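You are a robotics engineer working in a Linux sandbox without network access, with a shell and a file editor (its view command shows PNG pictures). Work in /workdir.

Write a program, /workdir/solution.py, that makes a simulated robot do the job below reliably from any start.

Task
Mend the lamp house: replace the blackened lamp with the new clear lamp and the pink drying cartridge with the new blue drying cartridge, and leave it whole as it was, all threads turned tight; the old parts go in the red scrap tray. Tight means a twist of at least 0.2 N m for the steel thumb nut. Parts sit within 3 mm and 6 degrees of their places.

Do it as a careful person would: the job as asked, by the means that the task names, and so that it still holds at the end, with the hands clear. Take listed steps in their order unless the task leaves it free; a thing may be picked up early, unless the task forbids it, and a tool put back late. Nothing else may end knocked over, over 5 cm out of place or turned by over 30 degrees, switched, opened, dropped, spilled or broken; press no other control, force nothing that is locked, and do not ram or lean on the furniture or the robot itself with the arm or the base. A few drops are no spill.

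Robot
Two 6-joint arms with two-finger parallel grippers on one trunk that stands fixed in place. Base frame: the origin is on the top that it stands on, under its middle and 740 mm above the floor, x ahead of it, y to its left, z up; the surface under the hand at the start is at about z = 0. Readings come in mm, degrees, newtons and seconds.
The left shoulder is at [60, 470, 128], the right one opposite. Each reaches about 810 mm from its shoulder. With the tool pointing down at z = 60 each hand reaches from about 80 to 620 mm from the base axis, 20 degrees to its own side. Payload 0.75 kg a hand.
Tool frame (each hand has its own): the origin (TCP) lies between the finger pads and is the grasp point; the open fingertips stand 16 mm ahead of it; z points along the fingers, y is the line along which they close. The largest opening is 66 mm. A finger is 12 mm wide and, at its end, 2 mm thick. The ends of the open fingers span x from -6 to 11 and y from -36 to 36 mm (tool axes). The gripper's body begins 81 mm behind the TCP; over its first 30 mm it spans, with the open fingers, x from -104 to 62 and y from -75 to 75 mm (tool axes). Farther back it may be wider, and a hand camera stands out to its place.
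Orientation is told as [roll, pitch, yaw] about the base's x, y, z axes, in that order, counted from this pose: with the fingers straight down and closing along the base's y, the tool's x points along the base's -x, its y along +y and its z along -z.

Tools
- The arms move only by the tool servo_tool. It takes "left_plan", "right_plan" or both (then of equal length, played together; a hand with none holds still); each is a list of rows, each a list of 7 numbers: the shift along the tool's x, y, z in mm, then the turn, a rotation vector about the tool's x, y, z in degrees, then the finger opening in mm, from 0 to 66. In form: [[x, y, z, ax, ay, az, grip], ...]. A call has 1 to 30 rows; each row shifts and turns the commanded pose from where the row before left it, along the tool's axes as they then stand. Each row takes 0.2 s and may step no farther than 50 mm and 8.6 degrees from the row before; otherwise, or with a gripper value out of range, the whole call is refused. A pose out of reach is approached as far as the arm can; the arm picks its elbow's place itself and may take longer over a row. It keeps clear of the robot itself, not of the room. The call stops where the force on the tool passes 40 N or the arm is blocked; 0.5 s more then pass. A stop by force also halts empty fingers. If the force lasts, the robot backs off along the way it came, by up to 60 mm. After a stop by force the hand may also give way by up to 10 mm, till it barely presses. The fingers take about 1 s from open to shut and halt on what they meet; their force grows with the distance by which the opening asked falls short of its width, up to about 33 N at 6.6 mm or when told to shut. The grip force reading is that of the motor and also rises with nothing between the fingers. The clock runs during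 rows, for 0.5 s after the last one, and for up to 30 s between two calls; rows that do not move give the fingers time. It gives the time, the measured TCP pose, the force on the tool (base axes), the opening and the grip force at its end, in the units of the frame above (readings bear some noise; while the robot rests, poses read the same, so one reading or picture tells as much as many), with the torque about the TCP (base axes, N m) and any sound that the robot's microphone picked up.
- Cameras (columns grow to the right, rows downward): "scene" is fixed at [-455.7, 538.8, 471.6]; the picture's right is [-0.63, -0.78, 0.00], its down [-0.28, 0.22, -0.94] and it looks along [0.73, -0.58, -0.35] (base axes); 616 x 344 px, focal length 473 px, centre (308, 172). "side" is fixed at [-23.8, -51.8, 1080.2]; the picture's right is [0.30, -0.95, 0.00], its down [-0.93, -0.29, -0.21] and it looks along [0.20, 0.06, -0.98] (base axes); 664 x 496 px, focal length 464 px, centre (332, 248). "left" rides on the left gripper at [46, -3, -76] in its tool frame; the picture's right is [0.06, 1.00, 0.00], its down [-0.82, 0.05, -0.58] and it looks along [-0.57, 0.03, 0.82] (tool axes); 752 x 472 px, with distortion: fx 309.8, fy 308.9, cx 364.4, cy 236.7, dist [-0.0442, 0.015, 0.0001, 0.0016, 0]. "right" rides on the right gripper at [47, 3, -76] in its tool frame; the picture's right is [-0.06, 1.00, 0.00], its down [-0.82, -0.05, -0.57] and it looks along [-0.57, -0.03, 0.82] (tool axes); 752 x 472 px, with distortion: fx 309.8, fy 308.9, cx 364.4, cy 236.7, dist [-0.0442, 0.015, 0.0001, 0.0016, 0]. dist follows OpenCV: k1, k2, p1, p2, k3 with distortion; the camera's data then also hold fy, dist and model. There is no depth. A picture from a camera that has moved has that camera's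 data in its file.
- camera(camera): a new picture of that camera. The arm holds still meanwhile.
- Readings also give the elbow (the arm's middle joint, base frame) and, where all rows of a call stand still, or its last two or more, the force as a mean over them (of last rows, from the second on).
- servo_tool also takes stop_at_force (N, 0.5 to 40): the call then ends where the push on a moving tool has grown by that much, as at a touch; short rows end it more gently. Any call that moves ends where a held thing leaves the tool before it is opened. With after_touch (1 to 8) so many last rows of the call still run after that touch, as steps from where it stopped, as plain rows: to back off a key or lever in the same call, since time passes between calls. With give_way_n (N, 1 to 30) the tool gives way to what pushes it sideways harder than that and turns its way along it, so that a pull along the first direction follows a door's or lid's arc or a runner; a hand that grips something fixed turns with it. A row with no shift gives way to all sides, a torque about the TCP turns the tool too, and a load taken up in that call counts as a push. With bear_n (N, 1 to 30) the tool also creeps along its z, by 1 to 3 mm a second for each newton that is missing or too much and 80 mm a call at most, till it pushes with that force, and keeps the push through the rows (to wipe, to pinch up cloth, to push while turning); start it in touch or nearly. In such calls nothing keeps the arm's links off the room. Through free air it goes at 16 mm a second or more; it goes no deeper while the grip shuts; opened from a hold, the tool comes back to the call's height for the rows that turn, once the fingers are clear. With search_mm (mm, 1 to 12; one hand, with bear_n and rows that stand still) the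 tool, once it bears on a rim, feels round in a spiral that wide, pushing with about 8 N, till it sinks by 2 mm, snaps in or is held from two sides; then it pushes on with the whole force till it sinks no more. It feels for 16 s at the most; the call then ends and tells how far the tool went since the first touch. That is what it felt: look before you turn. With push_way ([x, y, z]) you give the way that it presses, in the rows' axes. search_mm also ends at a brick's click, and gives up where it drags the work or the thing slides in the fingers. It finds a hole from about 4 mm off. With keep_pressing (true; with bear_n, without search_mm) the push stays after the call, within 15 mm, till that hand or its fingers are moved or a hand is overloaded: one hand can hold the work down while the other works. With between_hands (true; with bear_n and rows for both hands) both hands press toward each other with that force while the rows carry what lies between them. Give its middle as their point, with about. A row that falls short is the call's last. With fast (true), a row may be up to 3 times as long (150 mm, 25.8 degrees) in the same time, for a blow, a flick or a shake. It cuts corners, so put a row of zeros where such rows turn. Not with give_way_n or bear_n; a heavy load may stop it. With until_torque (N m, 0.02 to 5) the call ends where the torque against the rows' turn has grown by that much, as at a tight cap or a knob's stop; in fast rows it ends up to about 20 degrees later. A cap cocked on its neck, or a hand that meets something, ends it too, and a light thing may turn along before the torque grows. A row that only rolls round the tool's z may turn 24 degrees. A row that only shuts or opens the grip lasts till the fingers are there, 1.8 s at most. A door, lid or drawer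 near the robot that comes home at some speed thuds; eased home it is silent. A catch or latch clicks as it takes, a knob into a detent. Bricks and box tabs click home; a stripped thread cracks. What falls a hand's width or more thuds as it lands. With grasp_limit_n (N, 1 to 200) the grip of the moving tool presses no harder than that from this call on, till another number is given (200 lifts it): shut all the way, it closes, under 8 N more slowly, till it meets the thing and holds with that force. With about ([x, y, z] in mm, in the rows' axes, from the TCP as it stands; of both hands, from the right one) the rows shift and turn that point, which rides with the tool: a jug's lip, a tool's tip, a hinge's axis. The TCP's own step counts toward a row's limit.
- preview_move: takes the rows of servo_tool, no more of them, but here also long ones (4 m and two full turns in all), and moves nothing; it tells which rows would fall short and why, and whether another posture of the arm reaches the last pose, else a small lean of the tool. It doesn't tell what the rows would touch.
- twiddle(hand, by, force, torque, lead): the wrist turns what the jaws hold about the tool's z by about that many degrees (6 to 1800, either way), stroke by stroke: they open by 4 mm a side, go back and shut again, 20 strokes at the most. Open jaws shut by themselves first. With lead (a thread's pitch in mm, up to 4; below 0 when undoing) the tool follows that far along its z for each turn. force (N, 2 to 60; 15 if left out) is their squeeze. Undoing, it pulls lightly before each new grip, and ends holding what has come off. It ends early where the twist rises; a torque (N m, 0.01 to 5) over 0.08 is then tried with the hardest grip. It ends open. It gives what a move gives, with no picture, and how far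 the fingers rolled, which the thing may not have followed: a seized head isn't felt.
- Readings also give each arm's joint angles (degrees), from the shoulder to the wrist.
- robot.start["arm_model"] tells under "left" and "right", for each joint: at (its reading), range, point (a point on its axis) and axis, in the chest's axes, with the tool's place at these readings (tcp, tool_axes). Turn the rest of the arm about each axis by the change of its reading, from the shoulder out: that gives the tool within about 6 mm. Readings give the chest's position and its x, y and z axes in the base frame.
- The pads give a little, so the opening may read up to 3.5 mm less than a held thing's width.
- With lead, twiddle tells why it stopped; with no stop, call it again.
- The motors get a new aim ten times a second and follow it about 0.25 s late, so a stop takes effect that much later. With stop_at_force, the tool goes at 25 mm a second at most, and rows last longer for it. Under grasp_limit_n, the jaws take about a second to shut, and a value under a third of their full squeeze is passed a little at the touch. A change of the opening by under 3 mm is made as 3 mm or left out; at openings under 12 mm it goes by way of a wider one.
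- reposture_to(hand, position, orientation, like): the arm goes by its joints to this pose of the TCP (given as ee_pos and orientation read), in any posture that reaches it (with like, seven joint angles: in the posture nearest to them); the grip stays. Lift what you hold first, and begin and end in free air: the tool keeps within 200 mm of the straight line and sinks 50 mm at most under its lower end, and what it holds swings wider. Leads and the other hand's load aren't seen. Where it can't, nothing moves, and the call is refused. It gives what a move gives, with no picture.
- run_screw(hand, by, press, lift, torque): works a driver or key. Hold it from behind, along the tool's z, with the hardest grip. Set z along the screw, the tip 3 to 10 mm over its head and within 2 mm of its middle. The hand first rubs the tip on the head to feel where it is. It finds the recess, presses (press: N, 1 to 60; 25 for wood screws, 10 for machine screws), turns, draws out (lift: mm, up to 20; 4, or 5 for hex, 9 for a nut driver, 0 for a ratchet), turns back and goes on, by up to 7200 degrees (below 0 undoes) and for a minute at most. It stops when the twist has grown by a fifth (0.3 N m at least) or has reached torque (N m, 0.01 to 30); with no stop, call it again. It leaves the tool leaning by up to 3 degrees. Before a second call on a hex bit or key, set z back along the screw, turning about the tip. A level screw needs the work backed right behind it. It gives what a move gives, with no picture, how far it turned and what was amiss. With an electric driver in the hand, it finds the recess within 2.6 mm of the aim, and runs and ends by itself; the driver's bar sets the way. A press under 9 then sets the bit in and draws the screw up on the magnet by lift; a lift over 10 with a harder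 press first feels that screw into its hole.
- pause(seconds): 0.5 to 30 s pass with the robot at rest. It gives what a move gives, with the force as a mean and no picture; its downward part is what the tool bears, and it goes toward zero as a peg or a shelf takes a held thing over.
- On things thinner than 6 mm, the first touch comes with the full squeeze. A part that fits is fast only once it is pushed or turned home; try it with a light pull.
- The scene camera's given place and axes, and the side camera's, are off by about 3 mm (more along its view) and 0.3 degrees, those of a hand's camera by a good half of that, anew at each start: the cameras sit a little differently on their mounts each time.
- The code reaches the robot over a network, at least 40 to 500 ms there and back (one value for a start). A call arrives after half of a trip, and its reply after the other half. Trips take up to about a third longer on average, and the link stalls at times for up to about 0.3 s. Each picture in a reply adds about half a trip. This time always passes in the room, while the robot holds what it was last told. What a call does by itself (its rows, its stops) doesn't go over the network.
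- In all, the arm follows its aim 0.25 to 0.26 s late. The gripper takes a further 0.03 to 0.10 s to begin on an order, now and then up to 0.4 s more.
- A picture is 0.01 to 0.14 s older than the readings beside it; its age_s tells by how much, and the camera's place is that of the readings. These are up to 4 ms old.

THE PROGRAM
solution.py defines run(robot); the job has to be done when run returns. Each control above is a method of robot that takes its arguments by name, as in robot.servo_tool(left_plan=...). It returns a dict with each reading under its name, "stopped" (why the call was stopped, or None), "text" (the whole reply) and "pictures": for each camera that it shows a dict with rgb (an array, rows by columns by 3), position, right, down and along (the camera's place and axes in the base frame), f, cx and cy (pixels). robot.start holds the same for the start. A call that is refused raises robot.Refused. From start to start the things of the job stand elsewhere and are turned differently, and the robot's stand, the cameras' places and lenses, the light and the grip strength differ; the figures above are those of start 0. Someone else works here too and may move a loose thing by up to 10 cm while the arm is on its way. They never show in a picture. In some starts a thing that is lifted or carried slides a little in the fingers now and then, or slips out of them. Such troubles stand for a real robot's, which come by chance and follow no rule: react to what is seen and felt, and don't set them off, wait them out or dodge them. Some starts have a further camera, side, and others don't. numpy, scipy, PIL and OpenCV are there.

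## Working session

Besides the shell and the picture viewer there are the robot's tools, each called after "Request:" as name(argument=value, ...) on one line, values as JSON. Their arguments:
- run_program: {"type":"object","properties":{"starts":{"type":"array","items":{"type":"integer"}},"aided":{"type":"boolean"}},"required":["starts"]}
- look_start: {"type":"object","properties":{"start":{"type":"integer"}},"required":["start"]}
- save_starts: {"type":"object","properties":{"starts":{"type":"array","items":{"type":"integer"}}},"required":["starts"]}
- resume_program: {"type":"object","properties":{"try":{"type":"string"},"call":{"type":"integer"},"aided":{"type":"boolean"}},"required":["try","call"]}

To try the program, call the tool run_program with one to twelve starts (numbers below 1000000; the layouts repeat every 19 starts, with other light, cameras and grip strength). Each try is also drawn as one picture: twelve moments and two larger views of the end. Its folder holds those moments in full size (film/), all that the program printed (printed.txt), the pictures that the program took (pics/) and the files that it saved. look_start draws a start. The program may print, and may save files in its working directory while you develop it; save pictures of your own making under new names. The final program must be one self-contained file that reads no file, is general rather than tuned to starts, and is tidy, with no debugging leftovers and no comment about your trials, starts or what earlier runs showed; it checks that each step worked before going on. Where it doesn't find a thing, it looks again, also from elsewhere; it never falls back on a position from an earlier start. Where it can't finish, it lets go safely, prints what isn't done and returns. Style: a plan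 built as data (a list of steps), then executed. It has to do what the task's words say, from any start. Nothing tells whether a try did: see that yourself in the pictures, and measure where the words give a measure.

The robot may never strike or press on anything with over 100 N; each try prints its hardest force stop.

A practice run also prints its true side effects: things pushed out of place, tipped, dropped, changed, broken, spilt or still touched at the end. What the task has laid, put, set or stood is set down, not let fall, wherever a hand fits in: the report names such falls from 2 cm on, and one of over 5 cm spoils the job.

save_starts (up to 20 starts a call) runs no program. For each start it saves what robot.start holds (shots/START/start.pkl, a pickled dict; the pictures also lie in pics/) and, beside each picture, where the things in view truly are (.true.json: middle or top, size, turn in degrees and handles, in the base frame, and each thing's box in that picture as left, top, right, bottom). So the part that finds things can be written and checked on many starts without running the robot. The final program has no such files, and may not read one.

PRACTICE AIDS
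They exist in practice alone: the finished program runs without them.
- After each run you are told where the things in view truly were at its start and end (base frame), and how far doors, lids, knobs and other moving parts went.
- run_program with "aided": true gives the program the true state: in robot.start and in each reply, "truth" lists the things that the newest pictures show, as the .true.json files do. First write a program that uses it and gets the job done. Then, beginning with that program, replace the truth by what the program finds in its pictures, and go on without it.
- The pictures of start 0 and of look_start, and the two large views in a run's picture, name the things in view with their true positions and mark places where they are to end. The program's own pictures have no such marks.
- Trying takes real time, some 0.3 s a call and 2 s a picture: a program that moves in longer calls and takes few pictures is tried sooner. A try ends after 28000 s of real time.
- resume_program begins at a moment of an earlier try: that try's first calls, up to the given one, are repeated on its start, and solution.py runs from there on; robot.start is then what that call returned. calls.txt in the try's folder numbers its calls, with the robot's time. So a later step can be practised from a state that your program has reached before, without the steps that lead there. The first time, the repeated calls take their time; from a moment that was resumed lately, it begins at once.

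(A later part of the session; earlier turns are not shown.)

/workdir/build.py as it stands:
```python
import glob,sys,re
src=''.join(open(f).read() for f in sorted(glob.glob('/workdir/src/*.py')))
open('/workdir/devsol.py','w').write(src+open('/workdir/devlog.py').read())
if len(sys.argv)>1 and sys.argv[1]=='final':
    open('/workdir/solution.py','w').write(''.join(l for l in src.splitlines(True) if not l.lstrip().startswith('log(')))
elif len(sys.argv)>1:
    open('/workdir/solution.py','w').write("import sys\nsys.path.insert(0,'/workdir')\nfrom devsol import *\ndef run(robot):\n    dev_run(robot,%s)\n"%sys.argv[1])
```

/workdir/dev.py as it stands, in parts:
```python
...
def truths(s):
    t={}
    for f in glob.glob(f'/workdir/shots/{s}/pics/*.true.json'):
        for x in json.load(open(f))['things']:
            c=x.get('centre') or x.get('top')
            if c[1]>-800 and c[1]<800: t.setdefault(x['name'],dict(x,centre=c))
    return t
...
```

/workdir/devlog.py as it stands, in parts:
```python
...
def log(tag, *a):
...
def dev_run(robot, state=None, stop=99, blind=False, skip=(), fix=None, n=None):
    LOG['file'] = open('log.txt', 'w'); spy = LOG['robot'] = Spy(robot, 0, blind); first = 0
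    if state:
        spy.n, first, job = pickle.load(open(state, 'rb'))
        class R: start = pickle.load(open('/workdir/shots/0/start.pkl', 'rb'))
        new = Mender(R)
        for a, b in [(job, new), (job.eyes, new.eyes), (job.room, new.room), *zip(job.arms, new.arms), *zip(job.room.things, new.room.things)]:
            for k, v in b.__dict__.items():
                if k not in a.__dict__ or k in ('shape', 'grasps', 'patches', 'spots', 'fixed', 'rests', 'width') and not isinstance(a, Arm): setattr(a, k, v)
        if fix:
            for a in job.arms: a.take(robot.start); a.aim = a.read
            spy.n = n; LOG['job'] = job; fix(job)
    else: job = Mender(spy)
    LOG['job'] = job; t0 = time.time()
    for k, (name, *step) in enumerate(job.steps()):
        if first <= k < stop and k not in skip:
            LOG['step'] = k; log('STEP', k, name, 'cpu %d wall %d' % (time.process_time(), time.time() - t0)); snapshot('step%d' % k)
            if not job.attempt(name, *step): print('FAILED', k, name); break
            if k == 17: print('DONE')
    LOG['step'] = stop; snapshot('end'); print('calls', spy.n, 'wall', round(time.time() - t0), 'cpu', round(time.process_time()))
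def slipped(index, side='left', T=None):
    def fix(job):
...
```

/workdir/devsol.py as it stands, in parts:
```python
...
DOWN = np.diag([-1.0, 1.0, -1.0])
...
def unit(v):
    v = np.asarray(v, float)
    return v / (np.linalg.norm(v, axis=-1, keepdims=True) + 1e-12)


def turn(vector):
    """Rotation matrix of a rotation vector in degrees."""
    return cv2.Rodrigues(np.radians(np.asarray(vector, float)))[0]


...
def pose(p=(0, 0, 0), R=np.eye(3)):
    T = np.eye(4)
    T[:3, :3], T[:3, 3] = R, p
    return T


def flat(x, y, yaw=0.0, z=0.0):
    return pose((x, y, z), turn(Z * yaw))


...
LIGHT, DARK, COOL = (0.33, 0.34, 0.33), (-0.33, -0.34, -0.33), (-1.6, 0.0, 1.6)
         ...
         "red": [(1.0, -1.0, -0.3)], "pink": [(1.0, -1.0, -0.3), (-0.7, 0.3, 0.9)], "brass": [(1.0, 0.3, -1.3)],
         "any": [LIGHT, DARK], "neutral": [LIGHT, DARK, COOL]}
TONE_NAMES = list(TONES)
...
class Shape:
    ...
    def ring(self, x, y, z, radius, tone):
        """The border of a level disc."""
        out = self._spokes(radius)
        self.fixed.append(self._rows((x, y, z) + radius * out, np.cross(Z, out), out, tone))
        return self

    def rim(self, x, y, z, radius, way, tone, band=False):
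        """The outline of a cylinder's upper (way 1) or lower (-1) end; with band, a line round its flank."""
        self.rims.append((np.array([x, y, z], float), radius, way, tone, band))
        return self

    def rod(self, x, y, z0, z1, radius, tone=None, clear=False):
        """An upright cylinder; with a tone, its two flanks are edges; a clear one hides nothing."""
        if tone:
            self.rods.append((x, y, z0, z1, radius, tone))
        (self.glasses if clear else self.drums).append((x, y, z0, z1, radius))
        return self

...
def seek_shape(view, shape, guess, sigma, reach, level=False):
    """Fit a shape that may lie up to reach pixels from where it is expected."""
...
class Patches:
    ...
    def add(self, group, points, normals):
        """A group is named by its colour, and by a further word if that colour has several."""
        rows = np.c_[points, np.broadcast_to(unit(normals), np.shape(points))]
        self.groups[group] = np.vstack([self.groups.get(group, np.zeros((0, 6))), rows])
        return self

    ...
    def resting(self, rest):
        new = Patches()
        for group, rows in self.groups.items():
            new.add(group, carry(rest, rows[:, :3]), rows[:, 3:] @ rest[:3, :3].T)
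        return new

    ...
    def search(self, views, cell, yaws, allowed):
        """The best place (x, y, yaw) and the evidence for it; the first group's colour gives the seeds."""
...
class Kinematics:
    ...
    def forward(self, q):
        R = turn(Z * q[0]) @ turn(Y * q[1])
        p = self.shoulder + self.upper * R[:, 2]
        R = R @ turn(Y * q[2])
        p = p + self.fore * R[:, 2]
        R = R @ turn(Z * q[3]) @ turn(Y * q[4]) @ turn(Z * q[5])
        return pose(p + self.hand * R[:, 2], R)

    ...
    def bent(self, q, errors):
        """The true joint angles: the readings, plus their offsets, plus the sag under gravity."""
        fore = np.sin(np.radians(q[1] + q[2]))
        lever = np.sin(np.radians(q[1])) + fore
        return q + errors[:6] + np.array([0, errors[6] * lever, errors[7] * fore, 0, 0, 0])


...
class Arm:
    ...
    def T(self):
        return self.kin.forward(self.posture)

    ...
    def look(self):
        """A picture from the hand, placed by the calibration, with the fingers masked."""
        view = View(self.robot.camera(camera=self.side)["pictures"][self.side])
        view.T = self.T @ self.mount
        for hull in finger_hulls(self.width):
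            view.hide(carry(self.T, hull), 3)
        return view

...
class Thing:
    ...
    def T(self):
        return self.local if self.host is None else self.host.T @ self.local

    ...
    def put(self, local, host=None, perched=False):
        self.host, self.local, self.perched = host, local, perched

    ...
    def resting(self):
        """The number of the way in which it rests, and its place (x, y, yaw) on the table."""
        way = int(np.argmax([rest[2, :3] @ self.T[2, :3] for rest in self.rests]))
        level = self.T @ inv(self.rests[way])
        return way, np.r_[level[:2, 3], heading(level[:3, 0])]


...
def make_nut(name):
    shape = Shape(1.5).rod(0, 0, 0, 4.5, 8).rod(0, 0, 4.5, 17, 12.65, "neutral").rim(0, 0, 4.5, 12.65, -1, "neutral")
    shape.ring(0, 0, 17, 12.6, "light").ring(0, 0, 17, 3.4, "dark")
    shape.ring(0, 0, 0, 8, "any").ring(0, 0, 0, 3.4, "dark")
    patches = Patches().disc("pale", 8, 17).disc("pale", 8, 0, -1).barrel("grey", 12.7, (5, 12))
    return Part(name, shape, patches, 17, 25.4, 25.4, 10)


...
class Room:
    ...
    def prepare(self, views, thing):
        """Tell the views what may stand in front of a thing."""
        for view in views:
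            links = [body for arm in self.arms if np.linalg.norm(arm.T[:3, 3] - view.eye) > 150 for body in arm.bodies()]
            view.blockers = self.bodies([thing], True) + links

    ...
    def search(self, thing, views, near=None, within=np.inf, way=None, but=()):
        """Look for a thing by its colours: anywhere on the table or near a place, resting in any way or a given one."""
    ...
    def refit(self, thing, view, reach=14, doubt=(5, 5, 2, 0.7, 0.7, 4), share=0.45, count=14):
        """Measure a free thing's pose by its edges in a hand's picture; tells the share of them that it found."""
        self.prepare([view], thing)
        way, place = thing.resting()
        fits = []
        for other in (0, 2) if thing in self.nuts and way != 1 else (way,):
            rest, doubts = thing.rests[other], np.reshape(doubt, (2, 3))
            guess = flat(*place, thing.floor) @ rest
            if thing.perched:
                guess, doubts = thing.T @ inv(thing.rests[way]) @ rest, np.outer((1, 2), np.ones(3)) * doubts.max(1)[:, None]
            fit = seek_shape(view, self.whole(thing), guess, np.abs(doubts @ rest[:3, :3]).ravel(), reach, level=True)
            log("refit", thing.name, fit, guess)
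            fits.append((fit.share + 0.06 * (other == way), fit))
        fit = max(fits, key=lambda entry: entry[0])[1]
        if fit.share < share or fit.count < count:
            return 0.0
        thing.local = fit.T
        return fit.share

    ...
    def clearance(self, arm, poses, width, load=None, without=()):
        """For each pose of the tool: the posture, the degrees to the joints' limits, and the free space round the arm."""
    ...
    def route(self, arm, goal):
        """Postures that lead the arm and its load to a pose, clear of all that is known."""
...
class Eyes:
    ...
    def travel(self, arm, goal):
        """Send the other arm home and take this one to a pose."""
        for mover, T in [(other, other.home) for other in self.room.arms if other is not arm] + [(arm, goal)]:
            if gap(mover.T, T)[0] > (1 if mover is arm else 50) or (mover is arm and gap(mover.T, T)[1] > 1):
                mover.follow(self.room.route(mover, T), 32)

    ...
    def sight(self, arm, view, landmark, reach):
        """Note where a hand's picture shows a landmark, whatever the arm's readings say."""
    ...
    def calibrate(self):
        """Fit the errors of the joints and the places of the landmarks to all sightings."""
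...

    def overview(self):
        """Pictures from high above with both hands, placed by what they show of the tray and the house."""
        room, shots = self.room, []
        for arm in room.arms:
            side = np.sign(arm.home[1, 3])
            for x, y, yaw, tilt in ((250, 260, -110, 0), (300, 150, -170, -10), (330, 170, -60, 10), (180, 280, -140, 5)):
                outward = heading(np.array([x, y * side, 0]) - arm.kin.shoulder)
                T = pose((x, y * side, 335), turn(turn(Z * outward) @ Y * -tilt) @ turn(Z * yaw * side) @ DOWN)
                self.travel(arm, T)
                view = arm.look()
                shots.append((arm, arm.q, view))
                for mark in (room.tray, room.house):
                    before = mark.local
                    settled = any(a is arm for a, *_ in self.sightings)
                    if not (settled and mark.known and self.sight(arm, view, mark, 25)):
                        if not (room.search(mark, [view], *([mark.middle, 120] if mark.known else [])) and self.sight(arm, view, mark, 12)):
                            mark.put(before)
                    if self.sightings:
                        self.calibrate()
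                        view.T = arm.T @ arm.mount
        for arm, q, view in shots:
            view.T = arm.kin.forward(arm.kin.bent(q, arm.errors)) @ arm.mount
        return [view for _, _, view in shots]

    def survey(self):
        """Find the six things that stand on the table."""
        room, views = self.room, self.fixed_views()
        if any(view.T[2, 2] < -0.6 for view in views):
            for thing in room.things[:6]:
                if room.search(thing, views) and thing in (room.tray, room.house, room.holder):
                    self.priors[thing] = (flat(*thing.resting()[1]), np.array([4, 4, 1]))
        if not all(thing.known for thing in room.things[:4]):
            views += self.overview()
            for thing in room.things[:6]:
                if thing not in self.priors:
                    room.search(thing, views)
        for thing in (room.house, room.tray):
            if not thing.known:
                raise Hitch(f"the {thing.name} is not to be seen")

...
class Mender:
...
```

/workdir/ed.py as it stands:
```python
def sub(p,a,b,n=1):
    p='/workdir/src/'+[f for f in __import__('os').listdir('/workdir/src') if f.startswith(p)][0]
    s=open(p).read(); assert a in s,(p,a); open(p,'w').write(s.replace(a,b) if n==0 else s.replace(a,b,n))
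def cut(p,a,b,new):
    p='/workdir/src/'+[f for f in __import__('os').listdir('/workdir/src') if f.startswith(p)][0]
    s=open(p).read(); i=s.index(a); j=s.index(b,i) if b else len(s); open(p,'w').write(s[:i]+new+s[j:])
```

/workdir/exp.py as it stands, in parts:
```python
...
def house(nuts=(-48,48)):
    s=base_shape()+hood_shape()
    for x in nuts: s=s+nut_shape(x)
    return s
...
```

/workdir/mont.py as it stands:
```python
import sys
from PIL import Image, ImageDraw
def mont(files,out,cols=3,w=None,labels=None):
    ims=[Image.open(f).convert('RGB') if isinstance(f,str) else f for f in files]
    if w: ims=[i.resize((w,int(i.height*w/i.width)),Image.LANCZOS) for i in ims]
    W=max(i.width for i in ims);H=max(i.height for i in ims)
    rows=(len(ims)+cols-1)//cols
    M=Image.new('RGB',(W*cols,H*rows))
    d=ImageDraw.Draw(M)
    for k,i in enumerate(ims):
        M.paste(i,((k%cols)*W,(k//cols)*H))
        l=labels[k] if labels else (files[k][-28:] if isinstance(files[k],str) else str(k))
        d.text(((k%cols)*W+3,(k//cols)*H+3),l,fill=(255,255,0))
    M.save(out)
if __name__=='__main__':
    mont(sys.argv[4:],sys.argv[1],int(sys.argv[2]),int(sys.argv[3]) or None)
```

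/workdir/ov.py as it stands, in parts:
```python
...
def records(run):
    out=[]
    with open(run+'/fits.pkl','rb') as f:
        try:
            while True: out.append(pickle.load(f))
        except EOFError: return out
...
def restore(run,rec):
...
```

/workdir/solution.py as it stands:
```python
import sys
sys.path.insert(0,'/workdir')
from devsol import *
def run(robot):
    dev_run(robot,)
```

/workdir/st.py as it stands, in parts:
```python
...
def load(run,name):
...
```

View /workdir/v/a.png

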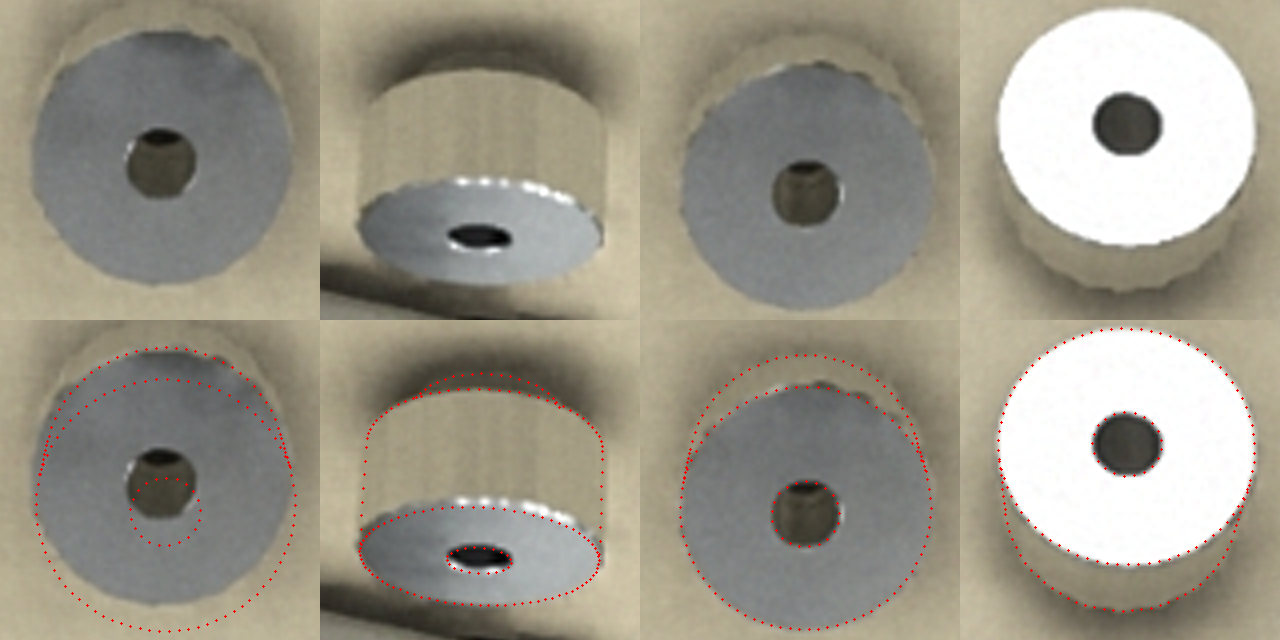

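```bash
cd /workdir && python3 - <<'E'
from ed import *
sub('b','"any": [LIGHT, DARK], "neutral": [LIGHT, DARK, COOL]}','"any": [LIGHT, DARK], "steel": [LIGHT, COOL], "neutral": [LIGHT, DARK, COOL]}')
sub('d','''.rod(0, 0, 4.5, 17, 12.65, "neutral").rim(0, 0, 4.5, 12.65, -1, "neutral")
    shape.ring(0, 0, 17, 12.6, "light").ring(0, 0, 17, 3.4, "dark")''','''.rod(0, 0, 4.5, 17, 12.65, "neutral").ring(0, 0, 4.5, 12.65, "neutral")
    shape.ring(0, 0, 17, 12.6, "steel").ring(0, 0, 17, 3.4, "dark")''')
E
python3 build.py; cat > /tmp/nutcmp3.py <<'E'
import sys; sys.path.insert(0,'/workdir')
from ov import *
for run in sorted(glob.glob('runs/04[34]_*'))[int(sys.argv[1])::2]:
    seen=set(); out=[]
    if not os.path.exists(run+'/fits.pkl'): continue
    for rec in records(run):
        if rec['name']=='thumb nut' and rec['tag']=='refit' and rec['pic'] not in seen and abs(rec['fit'][2,2])>.9 and (len(out)<14):
            job,arm,view,thing=restore(run,rec); seen.add(rec['pic'])
            job.room.prepare([view],thing); r=[]
            for way in (0,2):
                f=seek_shape(view,thing.shape,flat(*rec['fit'][:2,3])@thing.rests[way],(5,5,2,.7,.7,4),14,True); r.append(f)
            if max(r[0].count,r[1].count)>35: out.append('%s:%d/%d'%(rec['pic'],100*r[0].share,100*r[1].share))
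    print(run[5:],' '.join(out))
E
python3 /tmp/nutcmp3.py 0 > v/o1.txt & python3 /tmp/nutcmp3.py 1; wait; cat v/o1.txt
```

```text
044_start39 170:80/53 246:80/52 541:79/51 543:79/54 547:88/54 619:80/52 621:85/56 624:93/60
044_start41 131:80/51 213:83/56 498:50/33 502:81/54 504:83/58 508:92/56 587:85/55 589:81/53 592:88/55
044_start43 152:88/60 243:82/57 385:78/59 545:88/58 547:92/59 551:90/56 636:86/57 638:84/53 640:91/55
044_start48 133:87/57 137:92/60 142:87/57 214:88/63 218:90/63 246:83/58 503:90/58 508:59/46 510:68/51 513:79/50 518:94/62 522:90/60 526:89/58 531:64/46
044_start56 133:80/54 216:83/58 248:95/70 333:71/60 491:83/55 493:83/55 498:88/55 574:80/54 576:84/58 578:89/56
043_start13 604:81/82 608:73/78 613:64/71 615:60/65 617:58/76 627:53/70 637:55/69 678:85/58 683:77/52 685:83/53 688:91/59
044_start40 143:83/56 147:92/56 224:87/60 258:81/0 364:91/55 530:86/59 532:84/53 535:90/59 624:84/57 626:88/60 630:90/54
044_start42 162:83/56 254:81/54 492:84/57 494:81/54 499:88/57 581:79/55 584:81/54 588:88/58
044_start44 131:89/62 221:82/56 488:82/59 490:90/58 493:88/58 579:85/57 581:83/56 583:89/56
044_start47 162:84/57 249:81/53 377:96/61 513:84/59 516:86/57 522:92/56 595:80/55 597:81/53 599:86/55
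044_start51 138:79/52 230:81/54 261:86/78 372:87/58 535:79/54 537:82/54 540:93/58 637:80/53 639:79/52 642:92/63
044_start57 144:80/53 227:90/62 231:89/60 261:76/54 381:87/64 532:78/57 534:81/55 537:90/56 628:84/57 632:88/59 635:90/55
```

```bash
cd /workdir && python3 - <<'E'
from ed import *
sub('e','''            fits.append((fit.share + 0.06 * (other == way), fit))''','''            fits.append((fit.share + 0.04 * (other != thing.usual) + 0.03 * (other == way), fit))''')
E
cat dev.py | head -60; python3 - <<'E'
import sys; sys.path.insert(0,'/workdir')
import dev
for s in range(19):
    t=dev.truths(s); print(s,' '.join('%s(%d,%d,%d)'%(k.split()[-1][:4] if 'lamp' not in k else k[:5],*(v.get('centre') or v.get('top'))[:2],v['yaw']) for k,v in t.items() if any(w in k for w in ('house','blue','clear','tray','holder','leaf'))))
E
```

```text
import json,pickle,glob,sys,os
import numpy as np, cv2
from PIL import Image
def load_pic(path):
    d=json.load(open(path[:-4]+'.json')); d['rgb']=np.array(Image.open(path).convert('RGB')); return d
def source(parts=None):
    fs=sorted(glob.glob('/workdir/src/*.py'))
    if parts: fs=[f for f in fs if os.path.basename(f)[0] in parts]
    return fs
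def load(g,parts=None):
    for f in source(parts): exec(compile(open(f).read(),f,'exec'),g)
def draw(view,items,scale=2,crop=None,g=None):
    """items: list of (shape,T)"""
    im=cv2.resize(view.rgb,None,fx=scale,fy=scale,interpolation=cv2.INTER_CUBIC)
    if view.hidden.any():
        cs,_=cv2.findContours(cv2.resize(view.hidden,None,fx=scale,fy=scale,interpolation=cv2.INTER_NEAREST),cv2.RETR_LIST,cv2.CHAIN_APPROX_SIMPLE)
        cv2.drawContours(im,cs,-1,(0,160,255),1)
    for k,(shape,T) in enumerate(items):
        _,at,n,t=shape.edges(view,T)
        for a in at:
            q=(a+0.5)*scale-0.5
            cv2.circle(im,(int(round(q[0])),int(round(q[1]))),1,[(255,0,0),(255,255,0),(0,255,255),(255,0,255)][k%4],-1)
    im=Image.fromarray(im)
    return im.crop([int(c*scale) for c in crop]) if crop else im
from mont import mont
def bundle(g,make,p,obs,sig,reaches=(6,4,3,2,2),psig=None,verbose=True):
    """obs: list of dict(view,T,guess,group,arg). make(p,arg)->shape. Poses shared per group."""
    from scipy.spatial import cKDTree
    p=np.array(p,float); p0=p.copy(); n=len(p); psig=np.ones(n)*3 if psig is None else np.array(psig,float)
    groups=sorted({o['group'] for o in obs},key=str); gi={k:i for i,k in enumerate(groups)}
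    Ts={o['group']:o['T'] for o in obs}; G={o['group']:o.get('guess',o['T']) for o in obs}
    for reach in reaches:
        N=np.zeros((n+6*len(groups),)*2); b=np.zeros(len(N)); allm=[]
        for o in obs:
            v=o['view'];T=Ts[o['group']]
            _,at,nr,tones=make(p,o.get('arg')).edges(v,T)
            off,st=g['nearest_edges'](v,at,nr,tones,reach); goal=at+nr*off[:,None]
            def res(pp,TT):
                _,a2,n2,t2=make(pp,o.get('arg')).edges(v,TT)
                _,i=cKDTree(np.c_[a2,n2*20,t2*50]).query(np.c_[at,nr*20,tones*50])
                return ((a2[i]-at)*n2[i]).sum(1)
            m=-off; J=[res(p+.02*e*min(1,psig@e),T)/(.02*min(1,psig@e)) for e in np.eye(n)]+[res(p,g['nudged'](T,.01*e))/.01 for e in np.eye(6)]
            J=np.array(J).T; w=np.clip((st-4)/16,0,1)/(1+(m/(.4*reach))**2)**2*(np.abs(J*np.r_[np.minimum(psig,1),np.ones(6)]).max(1)<40)
            idx=np.r_[np.arange(n),n+6*gi[o['group']]+np.arange(6)]
            N[np.ix_(idx,idx)]+=J.T@(J*w[:,None]); b[idx]+=J.T@(w*m); allm.append(np.abs(m)<1)
        N[:n,:n]+=np.diag(1/psig**2); b[:n]+=(p-p0)/psig**2
        for k in groups:
            D=g['inv'](G[k])@Ts[k]; d=np.r_[D[:3,3],g['turn_of'](D[:3,:3])]; i=n+6*gi[k]+np.arange(6)
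            N[i,i]+=1/np.square(sig); b[i]+=d/np.square(sig)
        x=-np.linalg.solve(N,b); p+=x[:n]
        for k in groups: Ts[k]=g['nudged'](Ts[k],x[n+6*gi[k]:n+6*gi[k]+6])
        if verbose: print(reach,p.round(2),np.concatenate(allm).mean().round(2))
    print('sd',np.sqrt(np.diag(np.linalg.inv(N)))[:n].round(2))
    return p,Ts
def shot(s,cam): return load_pic(f'/workdir/shots/{s}/pics/000_{cam}.png')
def truths(s):
    t={}
    for f in glob.glob(f'/workdir/shots/{s}/pics/*.true.json'):
        for x in json.load(open(f))['things']:
            c=x.get('centre') or x.get('top')
0 lamp (140,173,-88) cart(168,-30,14) clear(237,-293,1) leaf(405,113,-78) hold(189,-295,-63)
1 lamp (185,109,-24) cart(63,-77,-68) clear(159,-95,153) leaf(437,-71,-88) hold(230,-240,-90) tray(80,-240,-90)
2 lamp (127,194,-101) cart(107,38,-1) clear(90,-118,-124) hold(180,-240,-90) leaf(378,-68,-88)
3 lamp (175,71,-64) cart(257,-110,161) clear(175,-81,24) leaf(404,73,-89) hold(180,-240,-90) tray(30,-240,-90)
4 lamp (169,72,-130) cart(177,-67,171) clear(243,-100,44) leaf(423,37,-97) hold(180,-240,-90) tray(30,-240,-90)
5 lamp (167,101,-129) cart(127,-155,87) clear(276,-67,124) leaf(431,-30,-87) hold(180,-240,-90) tray(30,-240,-90)
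6 lamp (139,7,74) cart(74,-135,-136) clear(-105,161,116) tray(170,240,90) hold(20,240,90)
7 lamp (28,-171,73) cart(117,8,-109) clear(-109,11,-116)
8 lamp (45,164,-49) cart(129,3,-142) clear(290,19,14) hold(180,-240,-90) leaf(434,50,-90)
9 lamp (212,113,-113) cart(270,-38,-99) clear(149,-28,108) leaf(435,13,-92) hold(230,-240,-90) tray(80,-240,-90)
10 lamp (59,188,-100) cart(158,32,-149) clear(342,-182,7) leaf(367,124,-106) hold(180,-240,-90)
11 lamp (459,-74,55) cart(222,245,-103) clear(424,88,28) leaf(186,-118,86) hold(320,240,90) tray(470,240,90)
12 lamp (166,124,-105) cart(151,-98,12) clear(235,-35,66) leaf(437,98,-88) hold(230,-240,-90) tray(80,-240,-90)
13 lamp (161,2,-73) cart(224,-126,175) clear(174,-196,149) leaf(406,65,-80) hold(230,-240,-90) tray(80,-240,-90)
14 lamp (81,188,-19) cart(172,-78,97) clear(234,-24,80) hold(180,-240,-90) leaf(431,13,-84)
15 lamp (152,45,-75) cart(118,-113,-4) clear(361,-214,-57) leaf(448,81,-74) hold(230,-240,-90) tray(80,-240,-90)
16 lamp (140,56,-83) cart(125,-90,-146) clear(238,-306,-166) leaf(392,37,-104) hold(180,-240,-90) tray(30,-240,-90)
17 lamp (142,55,-100) cart(275,-144,106) clear(262,-52,1) leaf(413,112,-88) hold(180,-240,-90) tray(30,-240,-90)
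18 lamp (136,196,-44) cart(70,-67,89) clear(291,-225,-87) hold(180,-240,-90) leaf(405,114,-84)
```

```bash
cd /workdir && python3 - <<'E'
from ed import *
cut('f','    def overview(self):','    def survey(self):','''    def overview(self):
        """Pictures from high above with both hands, placed by what they show of the tray and the house."""
        room, shots = self.room, []
        for arm in room.arms:
            mirror = np.array([1, np.sign(arm.home[1, 3]), 1])
            poses = np.array([pose((x, y, 335) * mirror, turn(Z * yaw) @ turn(Y * tilt) @ DOWN) for x, y, yaw, tilt in
                              product(range(-90, 451, 60), range(100, 401, 60), range(0, 360, 30), (-25, -10, 5))])
            _, reach, free = room.clearance(arm, poses, 66)
            poses = poses[(reach > 10) & (free > 35)]
            lenses = poses @ arm.mount
            for target in np.array([(170, 60, 0), (400, 100, 0), (130, 230, 0), (-60, 110, 0)]) * mirror:
                sights = np.einsum("nij,ni->nj", lenses[:, :3, :3], target - lenses[:, :3, 3])
                misses = np.linalg.norm(unit(sights) - unit((0, -0.25, 1)), axis=1) + np.linalg.norm(sights, axis=1) / 400
                self.travel(arm, poses[np.argmin(misses)])
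                shots.append((arm, arm.q, self.orient(arm)))
        for arm, q, view in shots:
            view.T = arm.kin.forward(arm.kin.bent(q, arm.errors)) @ arm.mount
        return [view for _, _, view in shots]

    def orient(self, arm):
        """Take a picture with a hand that is barely calibrated, and learn from the landmarks in it."""
        room, view = self.room, arm.look()
        for mark in (room.tray, room.house):
            before, settled = mark.local, any(sighting[0] is arm for sighting in self.sightings)
            near = [mark.middle, 120] if mark.known else []
            if (settled and near and self.sight(arm, view, mark, 25)) or (
                    room.search(mark, [view], *near) and self.sight(arm, view, mark, 12)):
                self.calibrate()
                view.T = arm.T @ arm.mount
            else:
                mark.put(before)
        return view

''')
s=open('devlog.py').read()
s=s.replace("""            if k == 17: print('DONE')
""","""            if k == 17: print('DONE')
            if k in (1, 3): log('WORLD', *['%s %s' % (t.name[:5], t.resting()[1].round()) if t.known else t.name + ' ?' for t in job.room.things[:6]])
""")
open('devlog.py','w').write(s)
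E
python3 build.py "stop=4,blind=True"
```

```text
(no output)
```

Request:
run_program(starts=[46,6,7,11,0,2], aided=true)

```text
start 46: the program crashed; ended at 10 s after 7 calls; force stops 0; side effects: none; picture: runs/045_start46/film.png
truly, at the start (base frame, mm): lamp house base middle [45.0, 164.0, 52.0], turned -49.0 degrees; lamp hood middle [48.0, 167.0, 75.0], turned -49.0 degrees; blue drying cartridge middle [129.0, 3.0, 10.0], turned -142.0 degrees; clear lamp middle [290.0, 19.0, 14.0], turned 14.0 degrees; steel thumb nut middle [17.0, 203.0, 104.0], turned -49.0 degrees; steel thumb nut middle [80.0, 131.0, 104.0], turned -49.0 degrees; lamp scrap top [30.0, -240.0, 4.0], turned -90.0 degrees; spares holder middle [180.0, -240.0, 10.0], turned -90.0 degrees; leaflet middle [434.0, 50.0, 133.0], turned -90.0 degrees; leaflet middle [389.0, -890.0, 133.0], turned -90.0 degrees
truly, at the end (base frame, mm): lamp house base middle [45.0, 164.0, 52.0], turned -49.0 degrees; lamp hood middle [48.0, 167.0, 75.0], turned -49.0 degrees; blue drying cartridge middle [129.0, 3.0, 10.0], turned -142.0 degrees; clear lamp middle [290.0, 19.0, 14.0], turned 14.0 degrees; steel thumb nut middle [17.0, 203.0, 104.0], turned -49.0 degrees; steel thumb nut middle [80.0, 131.0, 104.0], turned -49.0 degrees; lamp scrap top [30.0, -240.0, 4.0], turned -90.0 degrees; spares holder middle [180.0, -240.0, 10.0], turned -90.0 degrees
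Traceback (most recent call last):
  File "solution.py", line 5, in run
    dev_run(robot,stop=4,blind=True)
    ~~~~~~~^^^^^^^^^^^^^^^^^^^^^^^^^
  File "/workdir/devsol.py", line 2186, in dev_run
    if not job.attempt(name, *step): print('FAILED', k, name); break
           ~~~~~~~~~~~^^^^^^^^^^^^^
  File "/workdir/devsol.py", line 2089, in attempt
    action(*arguments)
    ~~~~~~^^^^^^^^^^^^
  File "/workdir/devsol.py", line 1503, in survey
    views += self.overview()
             ~~~~~~~~~~~~~^^
  File "/workdir/devsol.py", line 1475, in overview
    self.travel(arm, poses[np.argmin(misses)])
                           ~~~~~~~~~^^^^^^^^
ValueError: attempt to get argmin of an empty sequence

start 6: the program crashed; ended at 11 s after 7 calls; force stops 0; side effects: none; picture: runs/045_start6/film.png
truly, at the start (base frame, mm): lamp house base middle [139.0, 7.0, 52.0], turned 74.0 degrees; lamp hood middle [134.0, 8.0, 75.0], turned 74.0 degrees; blue drying cartridge middle [74.0, -135.0, 10.0], turned -136.0 degrees; clear lamp middle [-105.0, 161.0, 14.0], turned 116.0 degrees; steel thumb nut middle [121.0, -38.0, 104.0], turned 74.0 degrees; steel thumb nut middle [148.0, 54.0, 104.0], turned 74.0 degrees; lamp scrap top [170.0, 240.0, 4.0], turned 90.0 degrees; red scrap tray middle [170.0, 240.0, 15.0], turned 90.0 degrees; spares holder middle [20.0, 240.0, 10.0], turned 90.0 degrees
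truly, at the end (base frame, mm): lamp house base middle [139.0, 7.0, 52.0], turned 74.0 degrees; lamp hood middle [134.0, 8.0, 75.0], turned 74.0 degrees; blue drying cartridge middle [74.0, -135.0, 10.0], turned -136.0 degrees; clear lamp middle [-105.0, 161.0, 14.0], turned 116.0 degrees; steel thumb nut middle [121.0, -38.0, 104.0], turned 74.0 degrees; steel thumb nut middle [148.0, 54.0, 104.0], turned 74.0 degrees; lamp scrap top [170.0, 240.0, 4.0], turned 90.0 degrees; red scrap tray middle [170.0, 240.0, 15.0], turned 90.0 degrees
Traceback (most recent call last):
  File "solution.py", line 5, in run
    dev_run(robot,stop=4,blind=True)
    ~~~~~~~^^^^^^^^^^^^^^^^^^^^^^^^^
  File "/workdir/devsol.py", line 2186, in dev_run
    if not job.attempt(name, *step): print('FAILED', k, name); break
           ~~~~~~~~~~~^^^^^^^^^^^^^
  File "/workdir/devsol.py", line 2089, in attempt
    action(*arguments)
    ~~~~~~^^^^^^^^^^^^
  File "/workdir/devsol.py", line 1503, in survey
    views += self.overview()
             ~~~~~~~~~~~~~^^
  File "/workdir/devsol.py", line 1475, in overview
    self.travel(arm, poses[np.argmin(misses)])
                           ~~~~~~~~~^^^^^^^^
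ValueError: attempt to get argmin of an empty sequence

start 7: the program crashed; ended at 8 s after 7 calls; force stops 0; side effects: none; picture: runs/045_start7/film.png
truly, at the start (base frame, mm): lamp house base middle [28.0, -171.0, 52.0], turned 73.0 degrees; lamp hood middle [24.0, -170.0, 75.0], turned 73.0 degrees; blue drying cartridge middle [117.0, 8.0, 10.0], turned -109.0 degrees; clear lamp middle [-109.0, 11.0, 14.0], turned -116.0 degrees; steel thumb nut middle [10.0, -216.0, 104.0], turned 73.0 degrees; steel thumb nut middle [38.0, -124.0, 104.0], turned 73.0 degrees; lamp scrap top [70.0, 240.0, 4.0], turned 90.0 degrees
truly, at the end (base frame, mm): lamp house base middle [28.0, -171.0, 52.0], turned 73.0 degrees; lamp hood middle [24.0, -170.0, 75.0], turned 73.0 degrees; blue drying cartridge middle [117.0, 8.0, 10.0], turned -109.0 degrees; clear lamp middle [-109.0, 11.0, 14.0], turned -116.0 degrees; steel thumb nut middle [10.0, -216.0, 104.0], turned 73.0 degrees; steel thumb nut middle [38.0, -124.0, 104.0], turned 73.0 degrees; lamp scrap top [70.0, 240.0, 4.0], turned 90.0 degrees; red scrap tray middle [70.0, 240.0, 15.0], turned 90.0 degrees
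Traceback (most recent call last):
  File "solution.py", line 5, in run
    dev_run(robot,stop=4,blind=True)
    ~~~~~~~^^^^^^^^^^^^^^^^^^^^^^^^^
  File "/workdir/devsol.py", line 2186, in dev_run
    if not job.attempt(name, *step): print('FAILED', k, name); break
           ~~~~~~~~~~~^^^^^^^^^^^^^
  File "/workdir/devsol.py", line 2089, in attempt
    action(*arguments)
    ~~~~~~^^^^^^^^^^^^
  File "/workdir/devsol.py", line 1503, in survey
    views += self.overview()
             ~~~~~~~~~~~~~^^
  File "/workdir/devsol.py", line 1475, in overview
    self.travel(arm, poses[np.argmin(misses)])
                           ~~~~~~~~~^^^^^^^^
ValueError: attempt to get argmin of an empty sequence

start 11: the program crashed; ended at 11 s after 7 calls; force stops 0; side effects: none; picture: runs/045_start11/film.png
truly, at the start (base frame, mm): lamp house base middle [459.0, -74.0, 52.0], turned 55.0 degrees; lamp hood middle [455.0, -71.0, 75.0], turned 55.0 degrees; blue drying cartridge middle [222.0, 245.0, 10.0], turned -103.0 degrees; clear lamp middle [424.0, 88.0, 14.0], turned 28.0 degrees; steel thumb nut middle [427.0, -110.0, 104.0], turned 55.0 degrees; steel thumb nut middle [483.0, -32.0, 104.0], turned 55.0 degrees; lamp scrap top [470.0, 240.0, 4.0], turned 90.0 degrees; leaflet middle [186.0, -118.0, 133.0], turned 86.0 degrees; spares holder middle [320.0, 240.0, 10.0], turned 90.0 degrees; red scrap tray middle [470.0, 240.0, 15.0], turned 90.0 degrees
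truly, at the end (base frame, mm): lamp house base middle [459.0, -74.0, 52.0], turned 55.0 degrees; lamp hood middle [455.0, -71.0, 75.0], turned 55.0 degrees; blue drying cartridge middle [222.0, 245.0, 10.0], turned -103.0 degrees; clear lamp middle [424.0, 88.0, 14.0], turned 28.0 degrees; steel thumb nut middle [427.0, -110.0, 104.0], turned 55.0 degrees; steel thumb nut middle [483.0, -32.0, 104.0], turned 55.0 degrees; lamp scrap top [470.0, 240.0, 4.0], turned 90.0 degrees; spares holder middle [320.0, 240.0, 10.0], turned 90.0 degrees; leaflet middle [186.0, -118.0, 133.0], turned 86.0 degrees; red scrap tray middle [470.0, 240.0, 15.0], turned 90.0 degrees
Traceback (most recent call last):
  File "solution.py", line 5, in run
    dev_run(robot,stop=4,blind=True)
    ~~~~~~~^^^^^^^^^^^^^^^^^^^^^^^^^
  File "/workdir/devsol.py", line 2186, in dev_run
    if not job.attempt(name, *step): print('FAILED', k, name); break
           ~~~~~~~~~~~^^^^^^^^^^^^^
  File "/workdir/devsol.py", line 2089, in attempt
    action(*arguments)
    ~~~~~~^^^^^^^^^^^^
  File "/workdir/devsol.py", line 1503, in survey
    views += self.overview()
             ~~~~~~~~~~~~~^^
  File "/workdir/devsol.py", line 1475, in overview
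    self.travel(arm, poses[np.argmin(misses)])
                           ~~~~~~~~~^^^^^^^^
ValueError: attempt to get argmin of an empty sequence

start 0: the program crashed; ended at 10 s after 7 calls; force stops 0; side effects: none; picture: runs/045_start0/film.png
truly, at the start (base frame, mm): lamp house base middle [140.0, 173.0, 52.0], turned -88.0 degrees; lamp hood middle [145.0, 173.0, 75.0], turned -88.0 degrees; blue drying cartridge middle [168.0, -30.0, 10.0], turned 14.0 degrees; clear lamp middle [237.0, -293.0, 14.0], turned 1.0 degrees; steel thumb nut middle [144.0, 221.0, 104.0], turned -88.0 degrees; steel thumb nut middle [147.0, 125.0, 104.0], turned -88.0 degrees; lamp scrap top [30.0, -240.0, 4.0], turned -90.0 degrees; leaflet middle [405.0, 113.0, 133.0], turned -78.0 degrees; spares holder middle [189.0, -295.0, 10.0], turned -63.0 degrees; leaflet middle [389.0, -890.0, 133.0], turned -90.0 degrees
truly, at the end (base frame, mm): lamp house base middle [140.0, 173.0, 52.0], turned -88.0 degrees; lamp hood middle [145.0, 173.0, 75.0], turned -88.0 degrees; blue drying cartridge middle [168.0, -30.0, 10.0], turned 14.0 degrees; clear lamp middle [237.0, -293.0, 14.0], turned 1.0 degrees; steel thumb nut middle [144.0, 221.0, 104.0], turned -88.0 degrees; steel thumb nut middle [147.0, 125.0, 104.0], turned -88.0 degrees; lamp scrap top [30.0, -240.0, 4.0], turned -90.0 degrees; spares holder middle [189.0, -295.0, 10.0], turned -63.0 degrees; leaflet middle [405.0, 113.0, 133.0], turned -78.0 degrees; red scrap tray middle [30.0, -240.0, 15.0], turned -90.0 degrees
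Traceback (most recent call last):
  File "solution.py", line 5, in run
    dev_run(robot,stop=4,blind=True)
    ~~~~~~~^^^^^^^^^^^^^^^^^^^^^^^^^
  File "/workdir/devsol.py", line 2186, in dev_run
    if not job.attempt(name, *step): print('FAILED', k, name); break
           ~~~~~~~~~~~^^^^^^^^^^^^^
  File "/workdir/devsol.py", line 2089, in attempt
    action(*arguments)
    ~~~~~~^^^^^^^^^^^^
  File "/workdir/devsol.py", line 1503, in survey
    views += self.overview()
             ~~~~~~~~~~~~~^^
  File "/workdir/devsol.py", line 1475, in overview
    self.travel(arm, poses[np.argmin(misses)])
                           ~~~~~~~~~^^^^^^^^
ValueError: attempt to get argmin of an empty sequence

start 2: the program crashed; ended at 8 s after 7 calls; force stops 0; side effects: none; picture: runs/045_start2/film.png
truly, at the start (base frame, mm): lamp house base middle [127.0, 194.0, 52.0], turned -101.0 degrees; lamp hood middle [131.0, 193.0, 75.0], turned -101.0 degrees; blue drying cartridge middle [107.0, 38.0, 10.0], turned -1.0 degrees; clear lamp middle [90.0, -118.0, 14.0], turned -124.0 degrees; steel thumb nut middle [140.0, 240.0, 104.0], turned -101.0 degrees; steel thumb nut middle [123.0, 146.0, 104.0], turned -101.0 degrees; lamp scrap top [30.0, -240.0, 4.0], turned -90.0 degrees; spares holder middle [180.0, -240.0, 10.0], turned -90.0 degrees; leaflet middle [378.0, -68.0, 133.0], turned -88.0 degrees; leaflet middle [389.0, -890.0, 133.0], turned -90.0 degrees
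truly, at the end (base frame, mm): lamp house base middle [127.0, 194.0, 52.0], turned -101.0 degrees; lamp hood middle [131.0, 193.0, 75.0], turned -101.0 degrees; blue drying cartridge middle [107.0, 38.0, 10.0], turned -1.0 degrees; clear lamp middle [90.0, -118.0, 14.0], turned -124.0 degrees; steel thumb nut middle [140.0, 240.0, 104.0], turned -101.0 degrees; steel thumb nut middle [123.0, 146.0, 104.0], turned -101.0 degrees; lamp scrap top [30.0, -240.0, 4.0], turned -90.0 degrees; spares holder middle [180.0, -240.0, 10.0], turned -90.0 degrees; red scrap tray middle [30.0, -240.0, 15.0], turned -90.0 degrees
Traceback (most recent call last):
  File "solution.py", line 5, in run
    dev_run(robot,stop=4,blind=True)
    ~~~~~~~^^^^^^^^^^^^^^^^^^^^^^^^^
  File "/workdir/devsol.py", line 2186, in dev_run
    if not job.attempt(name, *step): print('FAILED', k, name); break
           ~~~~~~~~~~~^^^^^^^^^^^^^
  File "/workdir/devsol.py", line 2089, in attempt
    action(*arguments)
    ~~~~~~^^^^^^^^^^^^
  File "/workdir/devsol.py", line 1503, in survey
    views += self.overview()
             ~~~~~~~~~~~~~^^
  File "/workdir/devsol.py", line 1475, in overview
    self.travel(arm, poses[np.argmin(misses)])
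                           ~~~~~~~~~^^^^^^^^
ValueError: attempt to get argmin of an empty sequence
```

```bash
cd /workdir && cat > /tmp/ovr.py <<'E'
import sys; sys.path.insert(0,'/workdir')
from devsol import *
class R: start=pickle.load(open('shots/0/start.pkl','rb'))
m=Mender(R); room=m.room; arm=m.arms[0]; print(arm.kin.range, arm.kin.upper,arm.kin.fore,arm.kin.hand)
for z in (300,315,335):
  for tilt in (0,15,30):
    print(z,tilt,[ (r,int(arm.reach(pose((60+r,470,z),turn(Y*-tilt)@DOWN))[3][0])) for r in range(150,520,50)])
E
python3 /tmp/ovr.py
```

```text
[[-175.   175. ]
 [ -92.8   81.2]
 [  -9.2  166.8]
 [-175.   175. ]
 [-105.   126. ]
 [-175.1  174.9]] 305.87253881314683 300.0289319382382 199.7346740052913
300 0 [(150, 13), (200, 16), (250, 18), (300, 19), (350, 18), (400, 14), (450, 8), (500, -12)]
300 15 [(150, 24), (200, 29), (250, 32), (300, 34), (350, 35), (400, 34), (450, 31), (500, 21)]
300 30 [(150, 35), (200, 42), (250, 47), (300, 51), (350, 53), (400, 53), (450, 53), (500, 45)]
315 0 [(150, 10), (200, 13), (250, 15), (300, 16), (350, 15), (400, 11), (450, 3), (500, -12)]
315 15 [(150, 21), (200, 26), (250, 30), (300, 32), (350, 32), (400, 31), (450, 28), (500, 15)]
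315 30 [(150, 33), (200, 40), (250, 45), (300, 48), (350, 50), (400, 51), (450, 50), (500, 41)]
335 0 [(150, 7), (200, 10), (250, 11), (300, 12), (350, 10), (400, 6), (450, -12), (500, -12)]
335 15 [(150, 18), (200, 23), (250, 26), (300, 28), (350, 28), (400, 27), (450, 23), (500, 1)]
335 30 [(150, 30), (200, 36), (250, 41), (300, 45), (350, 47), (400, 47), (450, 46), (500, 35)]
```

```bash
cd /workdir && python3 - <<'E'
from ed import *
sub('f','(reach > 10) & (free > 35)','(reach > 8) & (free > 28)')
E
python3 build.py "stop=4,blind=True"; cat > /tmp/ovr.py <<'E'
import sys; sys.path.insert(0,'/workdir')
from devsol import *
class R: start=pickle.load(open('shots/0/start.pkl','rb'))
m=Mender(R); room=m.room
for a in m.arms: a.read=a.home
def travel(arm,T):
    for o in m.arms:
        if o is not arm: o.read=o.home
    r=room.route(arm,T); print(arm.side,T[:3,3],T[:3,2].round(2),len(r),min(arm.kin.forward(q)[2,3] for q in r)); arm.read=T
class V: pass
m.eyes.travel=travel; m.eyes.orient=lambda a:V()
t=time.time(); m.eyes.overview(); print(time.time()-t)
E
python3 /tmp/ovr.py
```

```text
left [210. 100. 335.] [ 0.1 -0.  -1. ] 25 311.6361472365993
left [390. 280. 335.] [-0.  -0.2 -1. ] 13 334.08908583053835
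left [ 90. 160. 335.] [-0.  -0.1 -1. ] 36 334.9999999999965
left [ 30. 100. 335.] [ 0.1 -0.  -1. ] 33 335.00000000000045
right [ 210. -100.  335.] [ 0.1 -0.  -1. ] 25 311.6312430696667
right [ 390. -280.  335.] [ 0.   0.2 -1. ] 13 334.08502872809674
right [  90. -160.  335.] [-0.   0.1 -1. ] 36 334.9999999999965
right [  30. -100.  335.] [ 0.1 -0.  -1. ] 33 335.00000000000057
0.2032773494720459
```

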